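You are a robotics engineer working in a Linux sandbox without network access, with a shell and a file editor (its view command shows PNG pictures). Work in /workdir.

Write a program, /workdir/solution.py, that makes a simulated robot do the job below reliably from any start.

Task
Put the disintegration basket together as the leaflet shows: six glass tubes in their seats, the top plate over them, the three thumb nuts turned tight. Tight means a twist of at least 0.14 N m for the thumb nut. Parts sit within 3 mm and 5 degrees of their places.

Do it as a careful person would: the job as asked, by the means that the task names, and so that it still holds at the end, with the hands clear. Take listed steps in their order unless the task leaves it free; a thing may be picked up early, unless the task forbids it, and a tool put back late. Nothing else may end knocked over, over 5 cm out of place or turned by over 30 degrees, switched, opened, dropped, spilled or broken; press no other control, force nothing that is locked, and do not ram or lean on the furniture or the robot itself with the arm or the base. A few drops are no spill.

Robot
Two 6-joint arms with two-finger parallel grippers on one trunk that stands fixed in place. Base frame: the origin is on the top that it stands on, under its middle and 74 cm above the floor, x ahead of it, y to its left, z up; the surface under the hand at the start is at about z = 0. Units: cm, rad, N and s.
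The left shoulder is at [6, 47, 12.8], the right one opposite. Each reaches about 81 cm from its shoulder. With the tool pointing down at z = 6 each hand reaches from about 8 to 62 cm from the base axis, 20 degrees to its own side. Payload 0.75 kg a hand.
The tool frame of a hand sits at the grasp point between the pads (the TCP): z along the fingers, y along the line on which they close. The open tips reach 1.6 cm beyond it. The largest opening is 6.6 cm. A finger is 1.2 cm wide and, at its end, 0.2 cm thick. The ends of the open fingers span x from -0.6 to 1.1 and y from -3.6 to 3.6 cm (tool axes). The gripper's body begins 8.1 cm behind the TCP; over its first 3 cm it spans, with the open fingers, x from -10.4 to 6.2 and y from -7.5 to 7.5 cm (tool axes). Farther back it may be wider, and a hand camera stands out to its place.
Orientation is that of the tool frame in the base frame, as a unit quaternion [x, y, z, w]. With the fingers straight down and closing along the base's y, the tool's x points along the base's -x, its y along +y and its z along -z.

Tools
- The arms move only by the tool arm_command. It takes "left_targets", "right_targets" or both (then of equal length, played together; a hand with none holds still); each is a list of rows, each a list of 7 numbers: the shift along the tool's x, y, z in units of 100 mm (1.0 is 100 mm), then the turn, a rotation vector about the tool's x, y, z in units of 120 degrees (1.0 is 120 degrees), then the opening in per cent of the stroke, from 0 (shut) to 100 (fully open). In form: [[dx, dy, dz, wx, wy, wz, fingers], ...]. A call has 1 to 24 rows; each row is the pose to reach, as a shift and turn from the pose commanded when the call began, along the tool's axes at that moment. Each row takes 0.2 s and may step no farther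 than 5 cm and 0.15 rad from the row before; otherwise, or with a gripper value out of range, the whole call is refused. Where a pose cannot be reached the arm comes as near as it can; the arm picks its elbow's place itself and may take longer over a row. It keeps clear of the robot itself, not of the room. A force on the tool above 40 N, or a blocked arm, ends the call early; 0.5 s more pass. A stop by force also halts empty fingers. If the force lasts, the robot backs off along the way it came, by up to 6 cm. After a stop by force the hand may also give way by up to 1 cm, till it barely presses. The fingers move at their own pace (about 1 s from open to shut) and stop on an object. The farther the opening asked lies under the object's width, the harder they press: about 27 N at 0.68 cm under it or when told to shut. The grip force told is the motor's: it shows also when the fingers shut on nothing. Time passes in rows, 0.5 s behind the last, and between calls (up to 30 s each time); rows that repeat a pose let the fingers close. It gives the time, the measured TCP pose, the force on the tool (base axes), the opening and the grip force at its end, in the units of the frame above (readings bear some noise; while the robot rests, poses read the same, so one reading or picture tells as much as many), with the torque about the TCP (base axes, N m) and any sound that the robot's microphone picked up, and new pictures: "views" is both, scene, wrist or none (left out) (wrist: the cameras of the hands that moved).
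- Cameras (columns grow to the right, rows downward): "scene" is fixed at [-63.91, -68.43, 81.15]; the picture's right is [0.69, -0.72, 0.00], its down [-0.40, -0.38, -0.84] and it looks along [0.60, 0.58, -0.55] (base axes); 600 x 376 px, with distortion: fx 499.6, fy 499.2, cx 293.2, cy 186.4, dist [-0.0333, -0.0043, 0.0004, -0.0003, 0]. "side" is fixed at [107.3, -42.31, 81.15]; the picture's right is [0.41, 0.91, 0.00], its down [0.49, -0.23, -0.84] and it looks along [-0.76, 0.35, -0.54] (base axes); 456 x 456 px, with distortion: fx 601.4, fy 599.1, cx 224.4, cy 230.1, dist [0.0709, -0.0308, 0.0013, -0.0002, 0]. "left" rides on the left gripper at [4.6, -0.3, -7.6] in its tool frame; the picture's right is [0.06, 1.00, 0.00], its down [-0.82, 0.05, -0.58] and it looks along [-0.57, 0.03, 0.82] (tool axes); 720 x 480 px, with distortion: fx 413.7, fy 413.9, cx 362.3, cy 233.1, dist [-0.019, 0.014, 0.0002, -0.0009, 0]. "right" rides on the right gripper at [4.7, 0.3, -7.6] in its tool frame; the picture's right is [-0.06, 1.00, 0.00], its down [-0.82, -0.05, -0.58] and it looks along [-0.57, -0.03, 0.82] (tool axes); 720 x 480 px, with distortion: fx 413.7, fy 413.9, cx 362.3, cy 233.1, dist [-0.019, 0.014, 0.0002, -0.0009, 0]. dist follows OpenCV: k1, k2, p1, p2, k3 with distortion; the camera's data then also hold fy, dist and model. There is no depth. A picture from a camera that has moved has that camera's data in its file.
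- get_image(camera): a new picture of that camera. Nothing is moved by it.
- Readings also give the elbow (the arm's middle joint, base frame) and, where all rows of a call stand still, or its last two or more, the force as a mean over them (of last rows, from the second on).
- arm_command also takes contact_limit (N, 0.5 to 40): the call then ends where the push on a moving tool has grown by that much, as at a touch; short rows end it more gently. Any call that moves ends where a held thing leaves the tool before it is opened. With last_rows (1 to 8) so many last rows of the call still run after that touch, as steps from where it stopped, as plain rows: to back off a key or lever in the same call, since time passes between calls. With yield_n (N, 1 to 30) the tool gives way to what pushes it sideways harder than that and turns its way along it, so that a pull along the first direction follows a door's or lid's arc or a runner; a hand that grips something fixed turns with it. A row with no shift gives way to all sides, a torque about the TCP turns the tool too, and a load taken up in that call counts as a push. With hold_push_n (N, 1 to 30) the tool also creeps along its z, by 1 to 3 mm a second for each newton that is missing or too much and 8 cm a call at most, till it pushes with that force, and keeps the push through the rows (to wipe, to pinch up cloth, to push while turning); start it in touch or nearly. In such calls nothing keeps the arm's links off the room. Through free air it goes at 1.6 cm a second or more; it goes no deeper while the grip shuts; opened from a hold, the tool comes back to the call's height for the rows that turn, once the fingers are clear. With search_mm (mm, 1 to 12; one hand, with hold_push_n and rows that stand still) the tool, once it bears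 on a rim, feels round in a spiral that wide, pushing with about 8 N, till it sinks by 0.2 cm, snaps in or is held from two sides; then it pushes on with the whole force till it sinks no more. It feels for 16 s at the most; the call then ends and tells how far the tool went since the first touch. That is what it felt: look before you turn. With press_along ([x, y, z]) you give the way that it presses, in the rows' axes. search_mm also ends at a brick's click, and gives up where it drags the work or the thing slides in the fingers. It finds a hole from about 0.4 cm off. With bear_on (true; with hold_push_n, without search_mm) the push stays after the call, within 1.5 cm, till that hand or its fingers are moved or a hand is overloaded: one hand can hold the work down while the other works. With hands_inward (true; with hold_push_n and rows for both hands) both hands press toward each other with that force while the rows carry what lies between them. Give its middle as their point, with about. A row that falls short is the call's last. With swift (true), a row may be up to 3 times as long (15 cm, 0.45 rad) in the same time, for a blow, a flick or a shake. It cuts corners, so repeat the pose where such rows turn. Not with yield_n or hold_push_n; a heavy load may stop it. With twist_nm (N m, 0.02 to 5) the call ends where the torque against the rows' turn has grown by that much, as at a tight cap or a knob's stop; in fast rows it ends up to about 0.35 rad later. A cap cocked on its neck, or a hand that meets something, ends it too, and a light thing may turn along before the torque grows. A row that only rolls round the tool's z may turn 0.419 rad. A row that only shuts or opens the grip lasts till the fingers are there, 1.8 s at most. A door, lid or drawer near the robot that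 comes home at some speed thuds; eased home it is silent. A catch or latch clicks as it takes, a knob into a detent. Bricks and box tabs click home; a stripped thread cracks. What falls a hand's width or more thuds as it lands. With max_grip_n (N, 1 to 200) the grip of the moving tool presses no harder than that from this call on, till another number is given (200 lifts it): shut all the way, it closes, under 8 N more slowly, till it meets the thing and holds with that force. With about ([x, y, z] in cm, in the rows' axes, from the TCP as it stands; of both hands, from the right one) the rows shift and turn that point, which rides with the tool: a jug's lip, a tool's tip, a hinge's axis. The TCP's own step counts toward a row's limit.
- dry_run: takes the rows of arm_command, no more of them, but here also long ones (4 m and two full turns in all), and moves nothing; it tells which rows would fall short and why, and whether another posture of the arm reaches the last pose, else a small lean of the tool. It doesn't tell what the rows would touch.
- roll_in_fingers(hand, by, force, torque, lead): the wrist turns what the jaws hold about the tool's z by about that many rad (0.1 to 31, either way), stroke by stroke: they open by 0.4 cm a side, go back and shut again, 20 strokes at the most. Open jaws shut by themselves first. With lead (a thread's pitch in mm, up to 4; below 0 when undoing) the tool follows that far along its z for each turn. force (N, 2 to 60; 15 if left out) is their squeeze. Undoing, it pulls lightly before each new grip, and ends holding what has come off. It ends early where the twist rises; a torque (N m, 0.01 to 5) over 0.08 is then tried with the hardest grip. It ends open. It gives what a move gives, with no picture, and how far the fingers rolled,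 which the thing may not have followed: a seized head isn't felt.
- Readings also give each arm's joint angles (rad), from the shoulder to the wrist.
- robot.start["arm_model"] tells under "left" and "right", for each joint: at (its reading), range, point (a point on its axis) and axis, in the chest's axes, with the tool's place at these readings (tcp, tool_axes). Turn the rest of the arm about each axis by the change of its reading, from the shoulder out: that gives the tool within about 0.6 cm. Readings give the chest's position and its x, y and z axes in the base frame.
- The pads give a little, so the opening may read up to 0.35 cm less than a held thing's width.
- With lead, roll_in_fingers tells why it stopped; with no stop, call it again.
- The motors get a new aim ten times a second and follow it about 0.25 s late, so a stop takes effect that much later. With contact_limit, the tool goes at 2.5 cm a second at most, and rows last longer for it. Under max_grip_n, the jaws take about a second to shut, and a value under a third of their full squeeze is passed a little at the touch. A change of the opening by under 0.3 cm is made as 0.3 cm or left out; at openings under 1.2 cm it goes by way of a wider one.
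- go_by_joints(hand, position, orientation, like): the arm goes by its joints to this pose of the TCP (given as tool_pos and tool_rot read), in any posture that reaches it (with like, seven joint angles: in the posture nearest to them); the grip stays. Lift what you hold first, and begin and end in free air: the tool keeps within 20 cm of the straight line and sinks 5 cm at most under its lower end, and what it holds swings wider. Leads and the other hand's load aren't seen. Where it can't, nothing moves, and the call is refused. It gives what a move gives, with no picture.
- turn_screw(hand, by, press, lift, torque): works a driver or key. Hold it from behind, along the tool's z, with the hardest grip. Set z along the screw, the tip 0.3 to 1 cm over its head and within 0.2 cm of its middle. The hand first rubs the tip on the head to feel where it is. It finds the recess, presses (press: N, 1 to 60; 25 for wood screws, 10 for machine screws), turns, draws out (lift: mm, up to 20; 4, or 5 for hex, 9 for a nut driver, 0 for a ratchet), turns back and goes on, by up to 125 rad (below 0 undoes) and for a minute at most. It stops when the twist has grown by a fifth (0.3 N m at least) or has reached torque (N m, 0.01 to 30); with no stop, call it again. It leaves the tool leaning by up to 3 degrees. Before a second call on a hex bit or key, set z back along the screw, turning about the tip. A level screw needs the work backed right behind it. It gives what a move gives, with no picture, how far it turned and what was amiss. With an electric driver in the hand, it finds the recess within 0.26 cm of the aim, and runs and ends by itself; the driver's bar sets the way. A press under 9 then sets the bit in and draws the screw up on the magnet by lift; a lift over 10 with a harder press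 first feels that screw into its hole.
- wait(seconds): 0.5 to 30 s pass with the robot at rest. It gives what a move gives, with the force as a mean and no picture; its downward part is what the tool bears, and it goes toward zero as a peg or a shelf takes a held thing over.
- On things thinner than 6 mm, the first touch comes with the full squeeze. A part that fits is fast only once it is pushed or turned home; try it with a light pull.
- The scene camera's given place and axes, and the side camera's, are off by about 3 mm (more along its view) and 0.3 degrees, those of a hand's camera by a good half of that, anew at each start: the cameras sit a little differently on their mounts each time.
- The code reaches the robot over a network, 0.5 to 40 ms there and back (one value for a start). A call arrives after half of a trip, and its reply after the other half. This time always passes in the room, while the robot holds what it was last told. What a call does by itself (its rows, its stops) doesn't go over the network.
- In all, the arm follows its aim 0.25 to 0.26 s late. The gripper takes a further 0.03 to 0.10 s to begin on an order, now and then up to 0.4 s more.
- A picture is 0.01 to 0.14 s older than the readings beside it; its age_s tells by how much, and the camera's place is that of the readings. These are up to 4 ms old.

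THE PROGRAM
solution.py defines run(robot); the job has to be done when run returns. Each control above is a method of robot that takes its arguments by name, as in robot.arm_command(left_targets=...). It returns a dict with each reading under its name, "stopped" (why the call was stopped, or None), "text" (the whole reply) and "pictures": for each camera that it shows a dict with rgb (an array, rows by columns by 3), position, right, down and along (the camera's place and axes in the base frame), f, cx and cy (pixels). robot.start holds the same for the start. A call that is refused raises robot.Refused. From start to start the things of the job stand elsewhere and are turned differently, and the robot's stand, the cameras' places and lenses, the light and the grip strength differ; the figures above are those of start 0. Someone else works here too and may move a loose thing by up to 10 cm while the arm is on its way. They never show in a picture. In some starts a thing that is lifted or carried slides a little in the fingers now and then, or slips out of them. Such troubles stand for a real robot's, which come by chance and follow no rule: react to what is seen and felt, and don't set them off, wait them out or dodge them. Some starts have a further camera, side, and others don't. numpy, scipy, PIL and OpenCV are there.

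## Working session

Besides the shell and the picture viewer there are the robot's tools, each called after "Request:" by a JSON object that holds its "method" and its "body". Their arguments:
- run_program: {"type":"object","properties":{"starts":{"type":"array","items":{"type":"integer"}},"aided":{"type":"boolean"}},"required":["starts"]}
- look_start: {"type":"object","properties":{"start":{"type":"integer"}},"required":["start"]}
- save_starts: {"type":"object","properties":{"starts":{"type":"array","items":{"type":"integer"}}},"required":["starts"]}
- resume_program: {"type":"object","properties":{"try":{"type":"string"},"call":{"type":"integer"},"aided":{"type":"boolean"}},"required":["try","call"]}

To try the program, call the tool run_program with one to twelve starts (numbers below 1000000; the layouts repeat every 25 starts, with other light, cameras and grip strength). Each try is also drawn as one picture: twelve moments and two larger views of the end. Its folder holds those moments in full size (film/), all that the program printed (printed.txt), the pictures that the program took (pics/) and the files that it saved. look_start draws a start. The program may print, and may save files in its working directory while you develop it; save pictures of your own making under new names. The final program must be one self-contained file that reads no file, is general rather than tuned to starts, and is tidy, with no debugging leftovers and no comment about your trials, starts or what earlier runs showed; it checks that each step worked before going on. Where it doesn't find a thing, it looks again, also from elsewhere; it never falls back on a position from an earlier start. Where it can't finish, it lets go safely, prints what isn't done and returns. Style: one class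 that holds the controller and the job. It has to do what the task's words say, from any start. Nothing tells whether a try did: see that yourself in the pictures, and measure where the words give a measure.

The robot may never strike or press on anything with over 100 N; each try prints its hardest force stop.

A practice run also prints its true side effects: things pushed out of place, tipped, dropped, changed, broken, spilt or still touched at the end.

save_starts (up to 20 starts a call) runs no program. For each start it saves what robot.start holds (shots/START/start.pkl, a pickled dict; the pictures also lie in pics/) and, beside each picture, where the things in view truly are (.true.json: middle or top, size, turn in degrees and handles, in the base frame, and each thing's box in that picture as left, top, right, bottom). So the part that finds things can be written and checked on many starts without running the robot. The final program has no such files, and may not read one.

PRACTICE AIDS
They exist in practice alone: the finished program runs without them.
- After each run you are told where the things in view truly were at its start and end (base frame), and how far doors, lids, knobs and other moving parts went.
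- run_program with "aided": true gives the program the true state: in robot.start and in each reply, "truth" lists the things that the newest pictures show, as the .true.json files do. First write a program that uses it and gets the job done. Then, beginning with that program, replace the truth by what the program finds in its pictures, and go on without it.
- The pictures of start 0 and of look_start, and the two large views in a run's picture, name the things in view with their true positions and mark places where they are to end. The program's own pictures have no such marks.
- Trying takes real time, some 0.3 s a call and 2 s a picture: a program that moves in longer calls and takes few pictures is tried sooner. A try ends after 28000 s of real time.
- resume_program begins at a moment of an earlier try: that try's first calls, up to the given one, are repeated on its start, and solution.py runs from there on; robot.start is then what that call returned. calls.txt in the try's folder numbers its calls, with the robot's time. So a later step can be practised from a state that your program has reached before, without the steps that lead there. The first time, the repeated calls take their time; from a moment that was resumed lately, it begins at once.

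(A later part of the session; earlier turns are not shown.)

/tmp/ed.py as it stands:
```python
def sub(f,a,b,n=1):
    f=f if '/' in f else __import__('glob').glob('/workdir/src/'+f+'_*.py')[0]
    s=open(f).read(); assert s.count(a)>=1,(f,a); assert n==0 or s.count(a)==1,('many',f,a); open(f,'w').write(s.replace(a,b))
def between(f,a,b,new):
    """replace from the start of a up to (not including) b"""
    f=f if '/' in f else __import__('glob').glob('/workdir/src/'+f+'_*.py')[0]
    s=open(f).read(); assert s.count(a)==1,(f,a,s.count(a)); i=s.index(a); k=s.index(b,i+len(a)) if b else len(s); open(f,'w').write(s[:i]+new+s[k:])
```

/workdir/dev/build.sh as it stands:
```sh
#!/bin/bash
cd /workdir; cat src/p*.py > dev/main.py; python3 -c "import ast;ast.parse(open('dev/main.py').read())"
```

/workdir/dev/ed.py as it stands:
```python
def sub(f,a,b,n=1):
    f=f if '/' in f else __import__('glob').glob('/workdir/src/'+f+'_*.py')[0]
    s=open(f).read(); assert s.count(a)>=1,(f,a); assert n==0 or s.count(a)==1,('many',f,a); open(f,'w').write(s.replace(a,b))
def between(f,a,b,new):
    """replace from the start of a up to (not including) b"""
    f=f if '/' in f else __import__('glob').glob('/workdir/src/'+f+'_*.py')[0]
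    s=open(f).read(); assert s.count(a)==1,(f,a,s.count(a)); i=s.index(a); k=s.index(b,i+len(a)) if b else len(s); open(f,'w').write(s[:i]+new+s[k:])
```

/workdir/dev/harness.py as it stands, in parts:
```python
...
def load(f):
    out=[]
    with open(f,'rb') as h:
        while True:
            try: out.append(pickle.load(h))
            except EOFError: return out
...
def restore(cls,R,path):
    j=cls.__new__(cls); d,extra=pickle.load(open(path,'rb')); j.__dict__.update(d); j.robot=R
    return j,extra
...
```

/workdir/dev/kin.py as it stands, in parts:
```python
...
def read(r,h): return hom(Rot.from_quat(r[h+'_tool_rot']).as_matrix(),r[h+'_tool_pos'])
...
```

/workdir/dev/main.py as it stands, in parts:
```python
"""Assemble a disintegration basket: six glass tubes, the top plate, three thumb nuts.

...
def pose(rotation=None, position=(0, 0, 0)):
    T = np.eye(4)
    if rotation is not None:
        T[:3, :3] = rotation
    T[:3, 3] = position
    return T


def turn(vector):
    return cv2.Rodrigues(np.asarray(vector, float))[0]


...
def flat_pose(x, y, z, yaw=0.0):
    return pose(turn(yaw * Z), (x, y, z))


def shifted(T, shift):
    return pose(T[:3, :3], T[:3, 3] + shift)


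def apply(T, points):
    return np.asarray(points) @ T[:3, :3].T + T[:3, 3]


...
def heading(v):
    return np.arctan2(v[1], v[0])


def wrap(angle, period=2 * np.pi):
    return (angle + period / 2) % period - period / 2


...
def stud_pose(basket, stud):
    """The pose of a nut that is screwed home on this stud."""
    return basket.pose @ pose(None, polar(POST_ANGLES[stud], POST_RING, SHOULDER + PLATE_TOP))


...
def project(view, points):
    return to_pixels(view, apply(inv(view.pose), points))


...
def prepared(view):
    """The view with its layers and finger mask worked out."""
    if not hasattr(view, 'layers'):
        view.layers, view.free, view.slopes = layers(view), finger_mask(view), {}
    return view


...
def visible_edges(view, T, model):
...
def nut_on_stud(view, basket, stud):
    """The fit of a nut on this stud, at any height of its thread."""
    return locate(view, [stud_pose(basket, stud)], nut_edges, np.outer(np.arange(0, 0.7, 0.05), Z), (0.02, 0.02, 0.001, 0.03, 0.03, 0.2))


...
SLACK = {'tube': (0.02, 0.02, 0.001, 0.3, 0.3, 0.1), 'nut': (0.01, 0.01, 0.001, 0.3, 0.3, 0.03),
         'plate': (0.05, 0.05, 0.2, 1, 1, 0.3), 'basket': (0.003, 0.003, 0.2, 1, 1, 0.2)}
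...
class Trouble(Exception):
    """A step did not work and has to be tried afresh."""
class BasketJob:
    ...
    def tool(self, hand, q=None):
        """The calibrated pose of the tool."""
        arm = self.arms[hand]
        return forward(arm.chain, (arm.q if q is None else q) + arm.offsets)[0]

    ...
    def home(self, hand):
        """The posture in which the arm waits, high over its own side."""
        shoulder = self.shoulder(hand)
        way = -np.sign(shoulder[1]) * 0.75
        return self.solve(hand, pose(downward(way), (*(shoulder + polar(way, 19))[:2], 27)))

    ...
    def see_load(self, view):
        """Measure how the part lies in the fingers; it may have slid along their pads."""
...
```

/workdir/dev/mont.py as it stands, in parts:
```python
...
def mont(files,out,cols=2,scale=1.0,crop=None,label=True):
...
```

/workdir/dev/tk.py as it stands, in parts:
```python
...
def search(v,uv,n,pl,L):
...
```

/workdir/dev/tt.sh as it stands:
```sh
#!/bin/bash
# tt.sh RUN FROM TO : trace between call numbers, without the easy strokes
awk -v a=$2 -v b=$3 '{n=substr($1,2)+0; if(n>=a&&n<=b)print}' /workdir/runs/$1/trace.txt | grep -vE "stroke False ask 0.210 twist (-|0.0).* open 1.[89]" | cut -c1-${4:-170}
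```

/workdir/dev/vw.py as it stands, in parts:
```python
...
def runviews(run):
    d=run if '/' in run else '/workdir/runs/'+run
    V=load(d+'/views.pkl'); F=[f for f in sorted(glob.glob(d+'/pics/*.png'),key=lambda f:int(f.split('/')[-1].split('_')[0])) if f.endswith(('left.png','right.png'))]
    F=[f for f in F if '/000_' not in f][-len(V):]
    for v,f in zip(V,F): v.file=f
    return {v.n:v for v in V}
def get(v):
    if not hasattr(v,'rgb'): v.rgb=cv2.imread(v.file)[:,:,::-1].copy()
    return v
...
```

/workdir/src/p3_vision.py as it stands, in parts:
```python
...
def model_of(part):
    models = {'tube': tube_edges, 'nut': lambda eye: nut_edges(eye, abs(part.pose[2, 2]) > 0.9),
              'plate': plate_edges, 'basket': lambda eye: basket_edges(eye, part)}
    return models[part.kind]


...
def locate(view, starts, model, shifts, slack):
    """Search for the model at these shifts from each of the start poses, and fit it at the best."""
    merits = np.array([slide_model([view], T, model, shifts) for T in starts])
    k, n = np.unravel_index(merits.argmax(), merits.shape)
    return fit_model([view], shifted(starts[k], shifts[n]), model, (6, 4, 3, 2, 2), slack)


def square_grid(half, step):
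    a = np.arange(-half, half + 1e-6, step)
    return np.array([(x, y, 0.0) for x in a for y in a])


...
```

```bash
cd /workdir; cat > dev/d3.py <<'EOF'
import sys,re,glob; sys.path.insert(0,'/workdir/dev')
from harness import *
for d in sorted(glob.glob(f'/workdir/runs/{sys.argv[1]}_start*')):
    L=load(d+'/log.pkl'); G=[r[h+'_grasp_force'] for n,k,r in L if 'twist_nm' in k for h in ('left','right') if h+'_targets' in k and h+'_grasp_force' in r]
    print(d.split('_')[-1],'grip',np.round(np.median(G),1) if G else None)
    rel=None; ev=[]
    for l in open(d+'/trace.txt'):
        m=re.search(r'nut height (\S+) \(\(\[(.*?), (.*?), (.*?)\], (.*?), \d+\), \[\(\[.*?\], (.*?)\)',l)
        if m:
            h,x,y,z,a,f=map(float,m.groups()); r=a-f
            if ev and any(e[0]!='.' for e in ev) and rel is not None: print('   h %.2f'%h0,' '.join(ev),'-> drel',int((r-rel+60)%120-60) if len(ev)==1 else '?','moved %.1f'%np.hypot(x-p[0],y-p[1]),'h %.2f'%h)
            rel=r; ev=[]; p=(x,y); h0=h
        m=re.search(r'stroke (\w+) ask (\S+) twist (\S+) turned (\S+) open (\S+)',l)
        if m:
            s,ask,tw,t,o=m.groups()
            ev.append(f'STOP{ask}/{t}' if s=='True' else '.' if float(tw)<.125 else f'hard{tw}')
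        if 'TROUBLE' in l and 'screw' in l: ev.append('LEFT' if 'left the' in l else 'MISS')
EOF
python3 dev/d3.py 034
```

```text
start0 grip 27.1
   h 0.07 . STOP0.210/1.00 -> drel ? moved 0.7 h 0.07
   h -0.06 STOP0.210/-1.55 -> drel 55 moved 0.3 h -0.11
start1 grip 27.0
   h 0.04 STOP0.210/0.97 -> drel -32 moved 0.3 h 0.01
   h 0.13 . . hard0.138 -> drel ? moved 0.2 h 0.07
   h 0.07 STOP0.195/1.19 -> drel -34 moved 1.3 h 0.10
   h 0.04 . . hard0.130 -> drel ? moved 0.0 h 0.00
   h 0.00 LEFT -> drel -44 moved 1.1 h 0.05
   h 0.12 LEFT -> drel -12 moved 1.5 h 0.03
   h 0.02 . LEFT -> drel ? moved 1.9 h 0.14
   h 0.03 STOP0.210/-0.20 -> drel -2 moved 0.5 h 0.03
start10 grip 32.9
   h -0.02 LEFT -> drel -19 moved 0.0 h 0.11
   h 0.24 STOP0.210/-0.56 -> drel -4 moved 0.1 h 0.13
start13 grip 33.0
   h 0.03 . hard0.153 -> drel ? moved 0.1 h 0.03
   h 0.04 . . . MISS -> drel ? moved 2.1 h 0.06
   h 0.01 STOP0.210/-1.09 -> drel -48 moved 0.0 h 0.07
start14 grip 32.0
   h 0.09 STOP0.210/1.42 -> drel 49 moved 0.1 h 0.07
   h -0.00 . . hard0.172 -> drel ? moved 0.1 h -0.06
   h -0.06 STOP0.195/-0.50 -> drel -11 moved 0.2 h -0.07
   h 0.11 . . hard0.126 -> drel ? moved 0.4 h 0.07
   h 0.07 . . hard0.144 -> drel ? moved 0.3 h 0.08
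start17 grip 32.0
   h 0.03 STOP0.210/1.12 -> drel -37 moved 0.6 h -0.01
   h 0.06 STOP0.210/0.79 -> drel -33 moved 0.8 h 0.05
   h 0.12 . . hard0.145 -> drel ? moved 0.1 h 0.04
   h 0.04 STOP0.195/0.98 -> drel -27 moved 0.9 h 0.02
start18 grip 32.9
   h 0.27 hard0.128 -> drel 27 moved 0.6 h 0.28
   h -0.04 . . hard0.132 -> drel ? moved 0.6 h -0.06
   h -0.04 hard0.145 -> drel -1 moved 0.4 h -0.05
start22 grip 33.0
   h 0.07 . . hard0.139 -> drel ? moved 0.0 h 0.00
   h 0.00 STOP0.195/1.24 -> drel -38 moved 0.6 h 0.16
   h -0.01 STOP0.180/0.15 -> drel 0 moved 0.8 h 0.00
   h 0.04 STOP0.210/0.70 -> drel -14 moved 0.8 h 0.02
   h 0.08 . . hard0.169 -> drel ? moved 0.1 h 0.04
   h 0.04 STOP0.195/0.62 -> drel -13 moved 0.5 h 0.01
```

```bash
cd /workdir; sed -n 152,178p src/p3_vision.py; cat > dev/d4.py <<'EOF'
import sys,re; sys.path.insert(0,'/workdir/dev')
from vw import *
for run in sys.argv[1:]:
    V=runviews(run); out=[]
    N=[int(l[1:].split()[0]) for l in open(f'/workdir/runs/{run}/trace.txt') if 'nut height' in l]
    for n in N:
        v=get(V[max(k for k in V if k<=n)]); b=v.basket
        stud=min(b.nuts-b.tight); home=stud_pose(b,stud)
        fit=locate(v,[shifted(home,h*Z) for h in (.05,.4)],nut_edges,square_grid(1.5,.05),(.01,.01,.001,.3,.3,.3))
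        nut=fit.pose[:3,3]*(1,1,0); P=shifted(b.pose,nut-home[:3,3]*(1,1,0))
        yaws=np.radians(np.arange(-30,31,3))
        starts=[pose(None,nut)@flat_pose(0,0,0,a)@pose(None,-nut)@P for a in yaws]
        f=locate(v,starts,model_of(b),square_grid(.16,.08),SLACK['basket'])
        t=[t for t in v.truth if t['name']=='basket frame'][0]
        err=np.degrees(wrap(heading(f.pose[:3,0])-np.radians(t['yaw']),2*np.pi/3)); true=np.degrees(wrap(np.radians(t['yaw'])-heading(P[:3,0]),2*np.pi/3))
        out.append('%.0f:%.0f/%.2f'%(true,err,f.score)); del v.rgb
        for a in ('layers','free','slopes'): v.__dict__.pop(a,None)
    print(run,' '.join(out))
EOF
python3 dev/d4.py 034_start18 034_start1 034_start13 034_start10
```

```text
def plate_edges(eye):
    """Groups: 0 rim, 1 tube holes, 2 eyes for the studs, 3 stem."""
    E = np.vstack([rim_edges(PLATE_TOP * Z, DISC_R + 0.015, 90, -1, 0)]
                  + [rim_edges(polar(a, SEAT_RING, PLATE_TOP), HOLE_R, 30, 1, 1) for a in SEAT_ANGLES]
                  + [rim_edges(polar(a, POST_RING, PLATE_TOP), EYE_R, 12, 1, 2) for a in POST_ANGLES])
    E = E[~behind(E, eye, 0 * Z, STEM_R + 0.15, PLATE_TOP, STEM_TOP + 0.1)]
    return np.vstack([E, side_edges(0 * Z, STEM_R, 1.8, STEM_TOP - 0.4, 8, eye, 0, 3)])


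def basket_edges(eye, basket):
    """The edges of the basket as far as it is put together; what shows of the frame under the plate is group 4."""
    if not basket.capped:
        return frame_edges(eye, basket.filled)
    E = plate_edges(eye - SHOULDER * Z)
    E[:, 2] += SHOULDER
    under = frame_edges(eye)
    outer = (under[:, :2] @ unit(eye[:2]) > 0.5 * norm(under[:, :2], axis=1)) & np.isin(under[:, 10], (0, 2))
    under = under[outer & ~behind(under, eye, 0 * Z, DISC_R + 0.1, SHOULDER, TUBE_TOP)]
    under[:, 10] = 4
    E = np.vstack([E[E[:, 10] != 2], under])
    for stud, post in enumerate(polar(a, POST_RING) for a in POST_ANGLES):
        radius, top = (NUT_R + 0.1, POST_TOP + 0.7) if stud in basket.nuts else (STUD_R + 0.1, POST_TOP)
        E = E[~behind(E, eye, post, radius, TUBE_TOP - 0.1, top)]
        if stud not in basket.nuts:
            E = np.vstack([E, side_edges(post, STUD_R, TUBE_TOP + 0.3, POST_TOP - 0.15, 5, eye, 0, 2)])
    return E

034_start18 0:-1/0.91 0:-1/0.83 1:-1/0.78 3:-1/0.73 5:-0/0.76 7:-1/0.73 7:0/0.74 8:-1/0.76 8:-0/0.77 8:0/0.73 -51:-47/0.27 59:33/0.32 33:-3/0.24 -56:30/0.27 3:18/0.20
034_start1 -2:0/0.62 -2:1/0.65 -2:1/0.54 -3:2/0.49 -2:1/0.52 -1:0/0.46 1:1/0.50 1:2/0.50 3:0/0.49 3:-0/0.47 1:0/0.50 0:-1/0.70 0:-1/0.64 -1:1/0.60 -2:0/0.53 -2:-0/0.55 -1:1/0.53 1:0/0.59 1:14/0.22 4:14/0.21 2:15/0.20 -10:0/0.53 -1:-0/0.92 -1:-0/0.85 -1:-0/0.76 -3:1/0.79 -3:1/0.76 -5:1/0.83 -5:-0/0.71 -4:0/0.73 -3:0/0.77 -3:1/0.74 0:-1/0.88 0:-1/0.85 -0:-0/0.85 -0:0/0.87 -0:-0/0.90 -0:0/0.92 -5:-1/0.74
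034_start13 -2:2/0.87 -2:2/0.85 -2:1/0.71 -3:1/0.69 -3:1/0.67 -3:1/0.72 -3:1/0.73 -4:1/0.65 -4:1/0.62 -35:2/0.78 -22:1/0.18 -34:14/0.16 56:-47/0.32 26:1/0.73 -3:29/0.36 59:-53/0.27 -31:12/0.21 -2:1/0.81 -2:1/0.79 -6:1/0.63 -1:1/0.70 -1:1/0.60 -1:1/0.54 -2:2/0.57 -2:2/0.51 -1:2/0.55 -1:1/0.50 -1:1/0.56 0:2/0.56 0:2/0.51
034_start10 -0:-0/0.92 -0:-0/0.90 -0:-0/0.80 -1:-1/0.68 -0:-1/0.79 -1:-2/0.58 -1:-1/0.67 -2:-0/0.79 -2:-1/0.77 60:-48/0.34 -57:27/0.23 48:-19/0.17 1:-0/0.72 1:-1/0.66 -0:-0/0.62
```

```bash
cd /workdir; dev/tt.sh 034_start13 470 1274 150 | grep -vE "survey|recover|found|press" | head -130
```

```text
[471 524s]   SUNK 0.48/0.55 calls 8 off [0.03 0.07] F [-2.3 -5.7  1.4]
[472 524s]   held nut [-0.01  0.01  2.62] [-0.11  0.   -0.99] 0.83 err [ 0.07  0.54 -0.66] t11
[472 524s]   see basket [18.45 -1.64  0.05] d [-0.01 -0.02  0.01 -0.01] 0.81/108 err [0.16 0.17 0.03] t0
[476 527s]   held nut [-0.01 -0.    2.62] [-0.11  0.   -0.99] 0.83 err [ 0.06  0.61 -0.65] t6
[476 527s]   see basket [18.46 -1.65  0.07] d [ 0.08  0.01 -0.02  0.02] 0.78/117 err [0.17 0.15 0.05] t0
[482 532s]   SUNK 0.65/0.55 calls 6 off [-0.03  0.09] F [ -4.  -11.7  -2.1]
[483 532s]   held nut [-0.    0.01  2.62] [-0.11  0.   -0.99] 0.74 err [ 0.02  0.62 -0.63] t7
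[483 532s]   see basket [18.47 -1.61  0.04] d [-0.02  0.01  0.04 -0.03] 0.82/106 err [0.17 0.19 0.02] t0
[487 536s]   held nut [-0.    0.01  2.62] [-0.11  0.   -0.99] 0.76 err [ 0.07  0.58 -0.62] t6
[487 536s]   see basket [18.47 -1.66  0.07] d [-0.03 -0.   -0.05  0.03] 0.77/113 err [0.17 0.14 0.04] t0
[494 542s]   SUNK 0.63/0.55 calls 7 off [ 0.08 -0.08] F [-0.9 -2.1  4.8]
[495 542s]   held nut [0.   0.01 2.62] [-0.11  0.   -0.99] 0.81 err [ 0.08  0.58 -0.6 ] t7
[495 542s]   see basket [18.46 -1.65  0.06] d [-0.04 -0.01  0.01 -0.01] 0.91/98 err [0.16 0.15 0.03] t0
[497 544s]    TEXT ['heard: thud']
[497 544s]   grip right 2.52 -> 2.51 [20.37 -5.57 11.31]
[499 546s]   see basket [18.46 -1.63  0.07] d [ 0.03 -0.    0.02  0.01] 0.89/180 err [0.17 0.18 0.05] t0
[499 546s] TROUBLE a nut does not sit on its stud ['next_nut:1866', 'put_nut_on:1883']
[538 592s] STEP 10 [0, 1, 2, 3, 4, 5] True {1} set() cpu 32
[538 592s]  tighten
[538 592s]  shift_basket
[540 601s]   see basket [18.54 -1.65  0.02] d [ 0.12  0.08 -0.02 -0.05] 0.91/197 err [ 0.25  0.15 -0.  ] t0
[546 608s]   grip right 0.00 -> 1.06 [18.53 -1.65 11.63]
[551 614s]   grip right 2.26 -> 2.28 [18.57 -1.62 11.67]
[563 636s]   see basket [18.63 -1.55  0.02] d [ 0.21  0.07 -0.02 -0.04] 0.79/280 err [ 0.15  0.04 -0.01] t0
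[571 652s]   grip left 0.73 -> 0.72 [17.87  3.    9.91]
[573 655s] TROUBLE a nut is not seen on its stud ['tighten:1943', 'centre_on_nut:1917']
[575 657s]   grip left 1.52 -> 1.56 [17.98  2.97  9.97]
[627 731s]   see basket [18.61 -1.52  0.04] d [ 0.22  0.07 -0.   -0.03] 0.79/305 err [0.13 0.06 0.01] t0
[628 735s] STEP 11 [0, 1, 2, 3, 4, 5] True set() set() cpu 41
[634 748s]  take nut z [-0.23  0.78 -0.59] o 3.4 c 1.6
[636 757s]   see nut [21.11 -9.15  1.2 ] d [-0.    0.04 -0.18  0.01] 0.62/74 err [ 0.31 -0.05 -0.  ] t180
[642 763s]   grip right 0.00 -> 1.86 [21.39 -9.82  1.8 ]
[644 765s]   held nut [-0.04 -0.    1.18] [ 0.8  -0.02  0.59] 0.83 err [ 0.18  0.25 -0.1 ] t180
[644 765s]  set_down
[647 773s]   held nut [-0.04  0.    1.18] [ 0.8  -0.02  0.6 ] 0.88 err [ 0.26 -0.09 -0.17] t89
[651 778s]   grip right 2.86 -> 2.85 [  2.13 -16.75   1.78]
[652 780s] STEP 12 [0, 1, 2, 3, 4, 5] True set() set() cpu 46
[658 795s]  take nut z [ 0.75  0.25 -0.61] o 3.4 c -0.5
[660 800s]   see nut [  1.56 -16.62   0.86] d [-0.03  0.01 -0.09  0.  ] 0.87/52 err [ 0.3   0.09 -0.12] t90
[666 806s]   grip right 0.00 -> 1.86 [ -0.08 -17.21   1.99]
[668 808s]   held nut [-0.18 -0.01  1.99] [ 0.59  0.   -0.81] 0.79 err [ 0.25  0.   -0.03] t89
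[668 808s]  set_down
[671 815s]   held nut [-0.2  -0.    2.01] [ 0.59  0.   -0.81] 1.00 err [ 0.28 -0.01 -0.06] t1
[675 820s]   grip right 2.86 -> 2.89 [  1.78 -16.66   1.75]
[676 822s] STEP 13 [0, 1, 2, 3, 4, 5] True set() set() cpu 48
[682 837s]  take nut z [-0.  0. -1.] o 3.4 c -0.2
[684 841s]   see nut [  0.93 -16.88  -0.08] d [-0.    0.01 -0.08  0.01] 1.00/52 err [ 0.33  0.02 -0.08] t0
[696 852s]   grip right 0.00 -> 1.82 [  1.01 -16.8    1.58]
[698 854s]   held nut [0.18 0.   1.67] [ 0.01  0.   -1.  ] 0.95 err [ 0.29  0.08 -0.11] t0
[698 854s]  mate
[700 857s]   held nut [0.28 0.01 1.66] [ 0.01 -0.   -1.  ] 0.66 err [ 0.16 -0.03  0.2 ] t1
[700 857s]   see basket [18.66 -1.58  0.02] d [-0.98  0.05 -0.05 -0.02] 0.87/120 err [ 0.17  0.01 -0.01] t0
[704 860s]   held nut [0.32 0.01 1.67] [ 0.01 -0.   -1.  ] 0.71 err [ 0.18 -0.05  0.21] t1
[704 860s]   see basket [18.65 -1.54  0.03] d [ 0.01 -0.01  0.03  0.01] 0.88/98 err [0.16 0.05 0.01] t0
[714 870s]   SUNK -0.13/0.55 calls 10 off [0.06 0.13] F [-0.7 -5.9 10. ]
[716 871s]   held nut [0.31 0.01 1.67] [ 0.01  0.   -1.  ] 0.76 err [0.21 0.01 0.2 ] t1
[716 871s]   see basket [18.65 -1.55  0.04] d [ 0.    0.01 -0.01  0.01] 0.86/96 err [0.17 0.04 0.02] t0
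[722 876s]   SUNK 0.37/0.55 calls 6 off [-0.1  -0.03] F [-2.9 -7.8  8.6]
[723 876s]   held nut [ 0.34 -0.    1.68] [ 0.  0. -1.] 1.00 err [ 0.12 -0.07  0.14] t0
[723 876s]   see basket [18.66 -1.52  0.06] d [0.12 0.01 0.03 0.01] 0.93/90 err [0.17 0.08 0.03] t0
[725 879s]   grip right 2.52 -> 2.51 [15.66 -3.48 10.48]
[727 881s]   see basket [18.68 -1.5   0.04] d [-0.49  0.02  0.02 -0.02] 0.81/172 err [0.2  0.1  0.01] t0
[727 881s] STEP 14 [0, 1, 2, 3, 4, 5] True {0} set() cpu 50
[727 881s]  tighten
[727 881s]  shift_basket
[729 884s]   see basket [18.72 -1.56  0.02] d [ 0.64  0.05 -0.06 -0.02] 0.84/187 err [ 0.25  0.05 -0.01] t0
[738 893s]   grip right 0.00 -> 1.06 [18.8  -1.5  11.75]
[744 905s]   grip right 2.26 -> 2.28 [18.55 -1.49 11.82]
[756 928s]   see basket [18.67 -1.38  0.07] d [-0.08  0.06 -0.08  0.01] 0.81/284 err [0.17 0.14 0.04] t0
[764 944s]   grip right 0.73 -> 0.68 [16.67 -5.66 10.  ]
[769 950s]   nut height 0.45 (([22.4, -1.0, 9.3], -174.0, 0), [([18.5, -1.5, 4.6], 36.0)])
[773 953s]   nut height 0.46 (([22.4, -1.0, 9.3], -174.0, 0), [([18.5, -1.5, 4.6], 36.0)])
[784 970s]   nut height 0.45 (([22.5, -0.9, 9.2], -89.0, 0), [([18.6, -1.3, 4.6], 36.0)])
[795 987s]   nut height 0.40 (([22.7, -0.9, 9.2], -4.0, 0), [([18.8, -1.3, 4.6], 35.0)])
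[804 1001s]   nut height 0.31 (([22.8, -0.8, 9.1], 84.0, 0), [([18.9, -1.2, 4.6], 35.0)])
[816 1019s]   nut height 0.24 (([22.8, -0.7, 9.0], 177.0, 0), [([18.9, -1.1, 4.6], 35.0)])
[826 1034s]   nut height 0.18 (([23.0, -0.6, 9.0], -96.0, 0), [([19.0, -0.9, 4.6], 35.0)])
[835 1049s]   nut height 0.12 (([23.1, -0.4, 8.9], -6.0, 0), [([19.1, -0.7, 4.6], 34.0)])
[844 1064s]   nut height 0.08 (([23.1, -0.3, 8.9], 83.0, 0), [([19.1, -0.6, 4.6], 34.0)])
[855 1080s]   nut height 0.01 (([23.0, -0.1, 8.8], 176.0, 0), [([19.5, 1.7, 4.6], 3.0)])
[867 1098s]   nut height 0.04 (([23.8, 0.3, 8.8], -70.0, 0), [([24.9, -3.5, 4.6], 135.0)])
[868 1101s]   stroke False ask 0.210 twist 0.065 turned -1.59 open 1.79
[872 1110s]   stroke False ask 0.210 twist 0.052 turned -1.58 open 1.79
[878 1116s]   nut height -0.00 (([23.5, 0.5, 8.8], 34.0, 0), [([26.7, 2.7, 4.6], -116.0)])
[881 1122s]   stroke False ask 0.210 twist 0.088 turned -1.58 open 1.79
[887 1130s]   nut height 0.03 (([23.3, 0.5, 8.8], 122.0, 0), [([21.1, 3.8, 4.6], -26.0)])
[892 1142s]   stroke False ask 0.210 twist 0.049 turned -1.59 open 1.79
[895 1145s]   nut height 0.02 (([23.5, 0.4, 8.8], -148.0, 0), [([20.2, -1.8, 4.6], 64.0)])
[898 1152s]   stroke False ask 0.210 twist 0.046 turned -1.58 open 1.79
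[900 1156s]   stroke False ask 0.210 twist 0.112 turned -1.58 open 1.86
[904 1160s]   nut height 0.03 (([23.5, 0.5, 8.8], -58.0, 0), [([25.8, -2.7, 4.6], 155.0)])
[905 1163s]   stroke False ask 0.210 twist 0.049 turned -1.59 open 1.79
[907 1167s]   stroke False ask 0.210 twist 0.153 turned -1.58 open 1.86
[910 1170s]   nut height 0.03 (([23.4, 0.4, 8.8], 123.0, 0), [([21.0, 3.6, 4.6], -23.0)])
[911 1172s]   stroke False ask 0.195 twist 0.099 turned -1.59 open 1.82
[915 1176s]   nut height 0.04 (([23.3, 0.7, 8.8], 33.0, 0), [([26.4, 3.1, 4.6], -113.0)])
[916 1178s]   stroke False ask 0.195 twist 0.089 turned -1.58 open 1.86
[918 1183s]   stroke False ask 0.195 twist 0.106 turned -1.58 open 1.79
[920 1187s]   stroke False ask 0.195 twist 0.064 turned -1.58 open 0.0
[920 1187s] TROUBLE the fingers missed the nut ['tighten:1944', 'screw:1970']
[922 1194s]   grip left 0.80 -> 0.3 [23.17  0.8  10.55]
[974 1268s]   see basket [20.7   0.47  0.04] d [ 0.01  0.04  0.01 -0.02] 0.95/280 err [0.11 0.07 0.02] t0
[975 1271s] STEP 15 [0, 1, 2, 3, 4, 5] True {0} set() cpu 61
[975 1271s]  tighten
[986 1288s]   grip right 0.73 -> 0.72 [20.36 -4.07  9.96]
[991 1295s]   nut height 0.06 (([23.8, 2.7, 8.8], -142.0, 0), [([20.6, 0.5, 4.6], 65.0)])
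[996 1299s]   nut height 0.01 (([23.8, 2.7, 8.8], -142.0, 0), [([20.6, 0.5, 4.6], 65.0)])
[997 1302s]   stroke True ask 0.210 twist -0.123 turned -1.09 open 1.82
[999 1304s]   grip left 2.80 -> 2.81 [24.27  2.91 10.37]
[1006 1311s]   nut height 0.07 (([23.8, 2.7, 8.8], 166.0, 0), [([20.4, 0.7, 4.6], 61.0)])
[1008 1313s]   grip left 3.81 -> 3.84 [23.93  2.9  10.2 ]
[1013 1323s]   grip right 1.72 -> 1.75 [19.31 -3.59 10.08]
[1026 1347s]   see basket [20.21  0.92  0.03] d [-0.05  0.02  0.01 -0.01] 0.92/280 err [0.11 0.11 0.01] t0
[1027 1350s] STEP 16 [0, 1, 2, 3, 4, 5] True {0, 1} {0} cpu 63
[1027 1350s]  tighten
[1027 1350s]  shift_basket
[1029 1355s]   see basket [20.22  0.89  0.01] d [ 0.04  0.01 -0.03 -0.03] 0.88/172 err [ 0.13  0.08 -0.02] t0
[1039 1366s]   grip left 0.00 -> 1.06 [20.23  0.81 11.59]
[1044 1373s]   grip left 2.26 -> 2.28 [20.28  0.88 11.57]
[1056 1394s]   see basket [20.12  0.97  0.01] d [ 0.09 -0.    0.04 -0.05] 0.93/253 err [ 0.02  0.06 -0.02] t0
[1066 1411s]   grip left 2.21 -> 2.2 [22.16  5.34  9.98]
[1069 1418s] TROUBLE a nut is not seen on its stud ['tighten:1943', 'centre_on_nut:1917']
[1071 1420s]   grip left 3.00 -> 3.0 [22.13  5.35 10.  ]
[1123 1497s]   see basket [20.13  0.97  0.  ] d [ 0.11  0.02  0.01 -0.04] 0.92/278 err [ 0.03  0.06 -0.02] t0
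[1124 1500s] STEP 17 [0, 1, 2, 3, 4, 5] True {0} {0} cpu 71
[1126 1504s]  take nut z [-0.06 -0.24 -0.97] o 3.4 c -2.0
[1128 1505s]   see nut [  8.47 -33.73   0.89] d [ 0.    0.02 -0.03 -0.  ] 0.92/52 err [0.27 0.07 0.09] t0
[1134 1511s]   grip right 0.00 -> 1.82 [  8.64 -33.24   2.68]
[1136 1513s]   held nut [0.17 0.   1.91] [ 0.24  0.   -0.97] 0.95 err [0.21 0.1  0.05] t1
[1136 1513s]  mate
```

```bash
cd /workdir; dev/tt.sh 034_start13 430 470 150; python3 dev/vw.py 034_start13 $(grep -E "held nut" runs/034_start13/trace.txt | head -3 | sed -E 's/\[([0-9]+) .*/\1/') 495
```

```text
[440 497s]   SUNK 0.24/0.55 calls 13 off [ 0.04 -0.19] F [-0.7 -2.8 12.1]
[446 501s]   held nut [ 0.29 -0.01  2.13] [-0.16  0.   -0.99] 0.88 err [ 0.22  0.3  -0.2 ] t2
[446 501s]   see basket [18.34 -1.36  0.05] d [-0.11  0.02  0.05 -0.03] 0.74/121 err [0.24 0.15 0.02] t0
[458 513s]   SUNK 0.70/0.55 calls 12 off [0.02 0.05] F [-2.8 -8.3  2.3]
[459 513s]   held nut [0.14 0.   2.27] [-0.06  0.   -1.  ] 0.92 err [ 0.12  0.43 -0.28] t0
[459 513s]   see basket [18.42 -1.28  0.15] d [0.37 0.08 0.07 0.1 ] 0.84/99 err [0.22 0.13 0.13] t0
[463 516s]   held nut [-0.01  0.01  2.62] [-0.11  0.   -0.99] 0.74 err [ 0.03  0.52 -0.67] t9
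[463 516s]   see basket [18.47 -1.65  0.06] d [ 2.85  0.05 -0.37 -0.09] 0.76/128 err [0.18 0.15 0.04] t0
```

View /workdir/v/a.png

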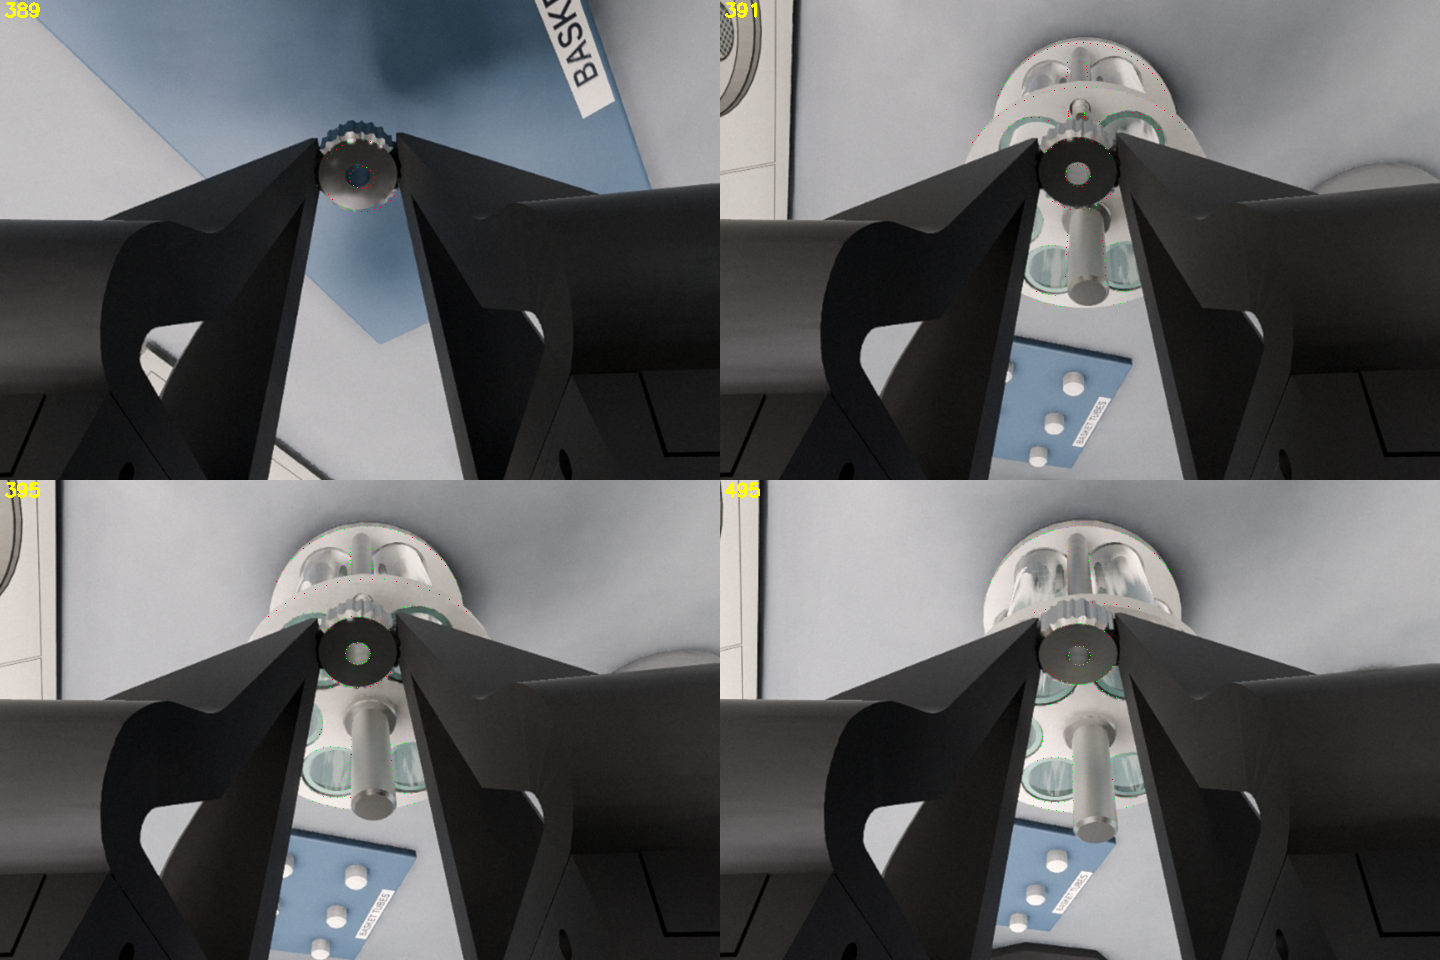

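```bash
cd /workdir; dev/tt.sh 034_start13 378 440 150; cat > dev/crop.py <<'EOF'
"""crop.py RUN N..: enlarged crops round the held part with its fit"""
from vw import *
V=runviews(sys.argv[1]); ims=[]; Ns=sorted(V)
for n in sys.argv[2:]:
    v=get(V[int(n)]); nxt=V[Ns[min(Ns.index(int(n))+1,len(Ns)-1)]]; L=nxt.load or v.load; T=v.tool@L.held
    c=project(v,apply(T,[.8*Z]))[0].astype(int); k=3
    im=cv2.resize(v.rgb[c[1]-60:c[1]+60,c[0]-60:c[0]+60,::-1],None,fx=k,fy=k,interpolation=cv2.INTER_CUBIC)
    M,E,px,nn=visible_edges(prepared(v),T,model_of(L))
    for p in px: cv2.circle(im,tuple(((p-c+60+.5)*k).astype(int)),1,(0,255,0),-1)
    cv2.putText(im,n,(4,16),0,.6,(0,255,255),2); ims.append(im)
mont.mont(ims,'/workdir/v/a.png',4,1.0)
EOF
cd dev; python3 crop.py 034_start13 $(grep -E "held nut" ../runs/034_start13/trace.txt | head -12 | sed -E 's/\[([0-9]+) .*/\1/')
```

```text
[378 441s]  take nut z [-0. -0. -1.] o 3.4 c -2.5
[380 443s]   see nut [ 14.65 -26.85   0.9 ] d [ 0.   -0.01 -0.04  0.  ] 0.98/52 err [ 0.25 -0.05  0.1 ] t0
[387 449s]   grip right 0.00 -> 1.86 [ 14.84 -26.72   2.75]
[389 451s]   held nut [0.26 0.   1.86] [-0.01  0.   -1.  ] 0.85 err [0.25 0.04 0.06] t1
[389 451s]  mate
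[391 455s]   held nut [0.31 0.01 1.87] [-0.01  0.   -1.  ] 0.74 err [0.26 0.08 0.2 ] t0
[391 455s]   see basket [18.29 -1.37  0.13] d [-0.45 -0.08 -0.14  0.08] 0.76/128 err [0.2  0.15 0.11] t0
[395 458s]   held nut [0.32 0.   1.87] [-0.01  0.   -1.  ] 0.72 err [0.33 0.05 0.22] t1
[395 458s]   see basket [18.26 -1.39  0.12] d [ 0.03 -0.03 -0.03 -0.01] 0.77/112 err [0.17 0.13 0.1 ] t0
[402 465s]   SUNK 0.00/0.55 calls 7 off [-0.01  0.06] F [-3.8 -9.   8.7]
[404 466s]   held nut [ 0.31 -0.    1.97] [-0.06  0.   -1.  ] 0.95 err [0.33 0.1  0.05] t2
[404 466s]   see basket [18.27 -1.38  0.13] d [0.17 0.01 0.02 0.01] 0.72/97 err [0.18 0.15 0.11] t0
[410 471s]   SUNK 0.30/0.55 calls 6 off [-0.06  0.04] F [-4.8 -9.2  2. ]
[411 471s]   held nut [ 0.28 -0.02  2.13] [-0.16  0.01 -0.99] 0.95 err [ 0.23  0.22 -0.2 ] t12
[411 471s]   see basket [18.25 -1.37  0.08] d [ 0.07 -0.01  0.01 -0.05] 0.77/102 err [0.17 0.16 0.05] t0
[415 475s]   held nut [ 0.28 -0.01  2.13] [-0.16  0.   -0.99] 0.88 err [ 0.25  0.3  -0.15] t2
[415 475s]   see basket [18.3  -1.39  0.12] d [-0.06  0.04 -0.02  0.04] 0.76/116 err [0.21 0.14 0.1 ] t0
[422 481s]   SUNK 0.61/0.55 calls 7 off [-0.1  -0.03] F [-2.6 -8.1 -2.1]
[423 481s]   held nut [ 0.29 -0.01  2.13] [-0.16  0.   -0.99] 0.97 err [ 0.27  0.23 -0.14] t4
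[423 481s]   see basket [18.41 -1.63  0.24] d [ 1.09  0.11 -0.24  0.11] 0.62/100 err [ 0.31 -0.1   0.21] t0
[427 484s]   held nut [ 0.29 -0.01  2.13] [-0.16  0.   -0.99] 0.90 err [ 0.17  0.25 -0.2 ] t2
[427 484s]   see basket [18.32 -1.4   0.07] d [-0.31 -0.09  0.23 -0.16] 0.77/119 err [0.23 0.11 0.05] t0
[440 497s]   SUNK 0.24/0.55 calls 13 off [ 0.04 -0.19] F [-0.7 -2.8 12.1]
```

View /workdir/v/a.png

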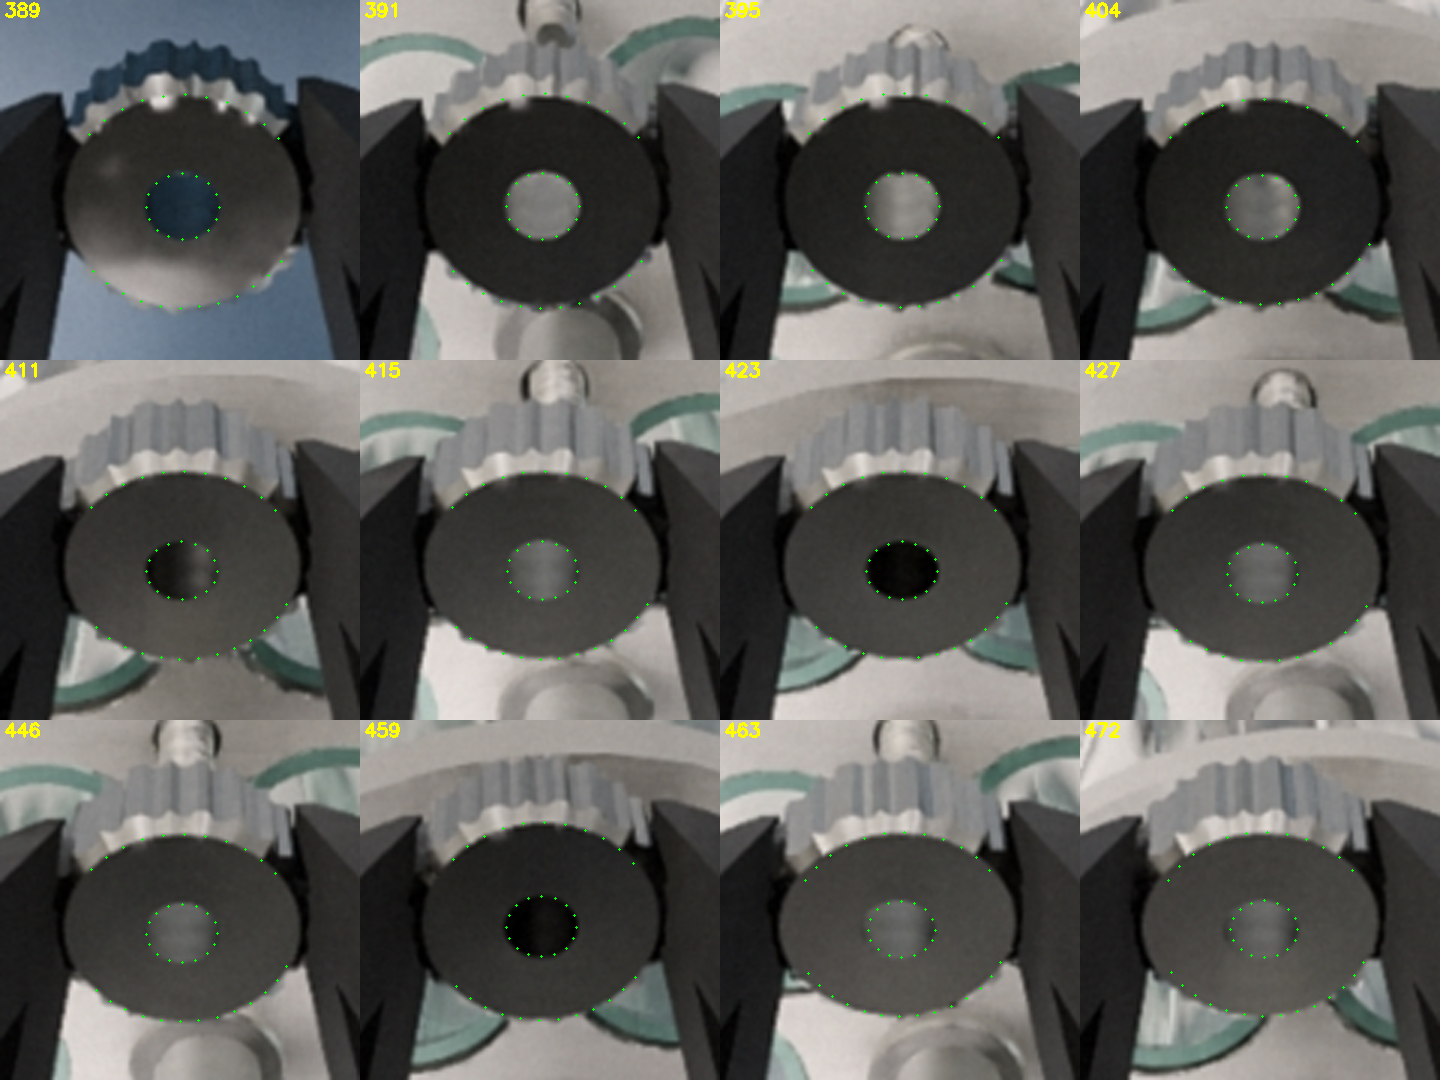

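```bash
cd /workdir; cat > /tmp/e.py <<'EOF'
import sys; sys.path.insert(0,'/workdir/dev')
from ed import *
between('p6',"        fit = locate(view, [view.tool @ load.held], model_of(load), square_grid(0.32","        if fit.score < 0.45:\n            raise Trouble(f'the {load.kind} is not seen",
'''        across, along = square_grid(0.32, 0.04) @ view.tool[:3, :3].T, square_grid(1.0, 0.08) @ view.tool[:3, [0, 2, 1]].T
        tilted = [view.tool @ pose(turn(tilt * Y), 1.2 * Z) @ pose(None, -1.2 * Z) @ load.held for tilt in np.arange(-0.3, 0.31, 0.03)]
        fit = locate(view, [view.tool @ load.held], model_of(load), across, slack)
        for shifts, enough in ((across, 0.8), (along, 0.62)):
            if fit.score < enough:
                slid = locate(view, tilted, model_of(load), shifts, slack)
                fit = slid if slid.score > fit.score + 0.1 else fit
''')
EOF
python3 /tmp/e.py; dev/build.sh; cat > dev/d5.py <<'EOF'
import sys,re; sys.path.insert(0,'/workdir/dev')
from vw import *
V=runviews('034_start13'); j,_=restore(BasketJob,None,sorted(glob.glob('/workdir/runs/034_start13/ck_*'))[0])
N=[int(l[1:].split()[0]) for l in open('/workdir/runs/034_start13/trace.txt') if 'held nut' in l][:13]
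a=j.arms['right']; a.load=V[N[0]].load; a.opening=a.load.width
for n in N:
    v=get(V[n]); f=j.see_load(v); t=max([t for t in v.truth if t['name']=='thumb nut'],key=lambda t:t['centre'][2])
    print(n,a.load.held[:3,3],a.load.held[:3,2],'%.2f'%f.score,'err',apply(f.pose,.6*Z)-t['centre'],'tilt %.0f'%np.degrees(np.arccos(f.pose[2,2])),t['tilt'])
EOF
python3 dev/d5.py; cat > dev/d6.py <<'EOF'
import sys,re; sys.path.insert(0,'/workdir/dev')
from vw import *
D=[]
for s in (0,1,10,13,14,17,18,22):
    run=f'034_start{s}'; V=runviews(run); Ns=sorted(V); L=open(f'/workdir/runs/{run}/trace.txt').read().split('\n')
    for l in L:
        m=re.match(r'\[(\d+) .*see basket.*/(\d+) ',l)
        if not m or int(m[2])<150: continue
        n=int(m[1]); k=Ns.index(n)
        if not V[n].basket.capped or V[n].load: continue
        b=V[Ns[min(k+1,len(Ns)-1)]].basket; b=Record(**vars(b)); p=np.array(re.search(r'basket \[(.*?)\]',l)[1].split(),float)
        if norm(b.pose[:3,3]-p)>.02: continue
        for i in ([n,Ns[k-1]] if int(m[2])>240 else [n]):
            v=V[i]; T=[t['centre'] for t in v.truth if t['name']=='thumb nut']
            D.append((s,i,v,b,[any(norm(t-stud_pose(b,u)[:3,3])<1.6 for t in T) for u in range(3)]))
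pickle.dump(D,open('/workdir/dev/studs.pkl','wb')); print(len(D))
P={True:[],False:[]}
for s,i,v,b,tr in D:
    v=get(Record(**vars(v)))
    for u in range(3): f=nut_on_stud(v,b,u); P[tr[u]].append((round(f.score,2),round(f.groups.get(0,0),2),round(f.groups.get(1,0),2),f.count,s,i,u))
print([tuple(map(float,p[:4]))+p[4:] for p in sorted(P[True])[:14]],len(P[True])); print([tuple(map(float,p[:4]))+p[4:] for p in sorted(P[False])[::-1][:14]],len(P[False]))
EOF
python3 dev/d6.py
```

```text
389 [0.26 0.   1.86] [-0.01  0.   -1.  ] 0.85 err [0.25 0.04 0.06] tilt 0 1
391 [0.35 0.01 1.86] [-0.04  0.   -1.  ] 0.92 err [0.26 0.06 0.2 ] tilt 2 0
395 [0.35 0.   1.87] [-0.04  0.   -1.  ] 0.90 err [0.33 0.03 0.23] tilt 2 1
404 [0.34 0.   1.87] [-0.05  0.   -1.  ] 0.95 err [0.34 0.06 0.15] tilt 3 2
411 [0.52 0.   1.8 ] [-0.22  0.   -0.98] 0.93 err [0.29 0.03 0.13] tilt 14 12
415 [0.52 0.01 1.8 ] [-0.22  0.   -0.98] 0.92 err [0.32 0.07 0.14] tilt 4 2
423 [0.52 0.   1.8 ] [-0.22  0.   -0.98] 1.00 err [0.35 0.01 0.15] tilt 5 4
427 [0.52 0.   1.8 ] [-0.22  0.01 -0.98] 0.92 err [0.25 0.02 0.08] tilt 4 2
446 [0.52 0.   1.8 ] [-0.22  0.   -0.98] 0.89 err [0.3  0.07 0.09] tilt 4 2
459 [0.51 0.01 1.81] [-0.18  0.01 -0.98] 0.95 err [0.26 0.1  0.13] tilt 4 0
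463 [0.6  0.02 1.76] [-0.27  0.01 -0.96] 0.84 err [ 0.24 -0.01  0.14] tilt 12 9
472 [0.59 0.01 1.76] [-0.26  0.01 -0.96] 0.89 err [0.31 0.07 0.17] tilt 14 11
476 [0.59 0.01 1.76] [-0.26  0.01 -0.97] 0.92 err [0.31 0.06 0.14] tilt 8 6
98
[(0.0, 0.0, 0.0, 0.0, 1, 825, 1), (0.0, 0.0, 0.0, 0.0, 10, 839, 1), (0.0, 0.0, 0.0, 0.0, 14, 1273, 1), (0.0, 0.0, 0.0, 0.0, 17, 808, 1), (0.0, 0.0, 0.0, 0.0, 22, 1058, 1), (0.58, 0.72, 0.25, 52.0, 1, 1140, 0), (0.67, 0.67, 0.0, 9.0, 14, 1273, 0), (0.69, 0.56, 1.0, 52.0, 1, 783, 0), (0.69, 0.56, 1.0, 52.0, 22, 828, 1), (0.71, 0.58, 1.0, 52.0, 1, 988, 0), (0.75, 0.81, 0.62, 52.0, 17, 600, 1), (0.77, 0.67, 1.0, 52.0, 0, 1087, 0), (0.77, 0.67, 1.0, 52.0, 1, 658, 0), (0.77, 0.67, 1.0, 52.0, 1, 1065, 0)] 124
[(1.0, 1.0, 1.0, 52.0, 17, 808, 2), (1.0, 1.0, 1.0, 52.0, 17, 629, 0), (0.9, 0.97, 0.75, 52.0, 17, 474, 1), (0.81, 0.89, 0.62, 52.0, 17, 476, 1), (0.81, 0.72, 1.0, 52.0, 17, 451, 1), (0.62, 0.44, 1.0, 52.0, 13, 1024, 1), (0.6, 0.6, 0.0, 5.0, 14, 466, 2), (0.57, 0.57, 0.0, 7.0, 14, 497, 2), (0.56, 0.56, 0.0, 9.0, 13, 727, 1), (0.52, 0.56, 0.44, 52.0, 13, 1121, 1), (0.5, 0.5, 0.5, 52.0, 13, 1054, 1), (0.5, 0.5, 0.5, 52.0, 0, 1087, 2), (0.5, 0.47, 0.56, 52.0, 10, 796, 0), (0.5, 0.44, 0.62, 52.0, 13, 561, 1)] 170
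```

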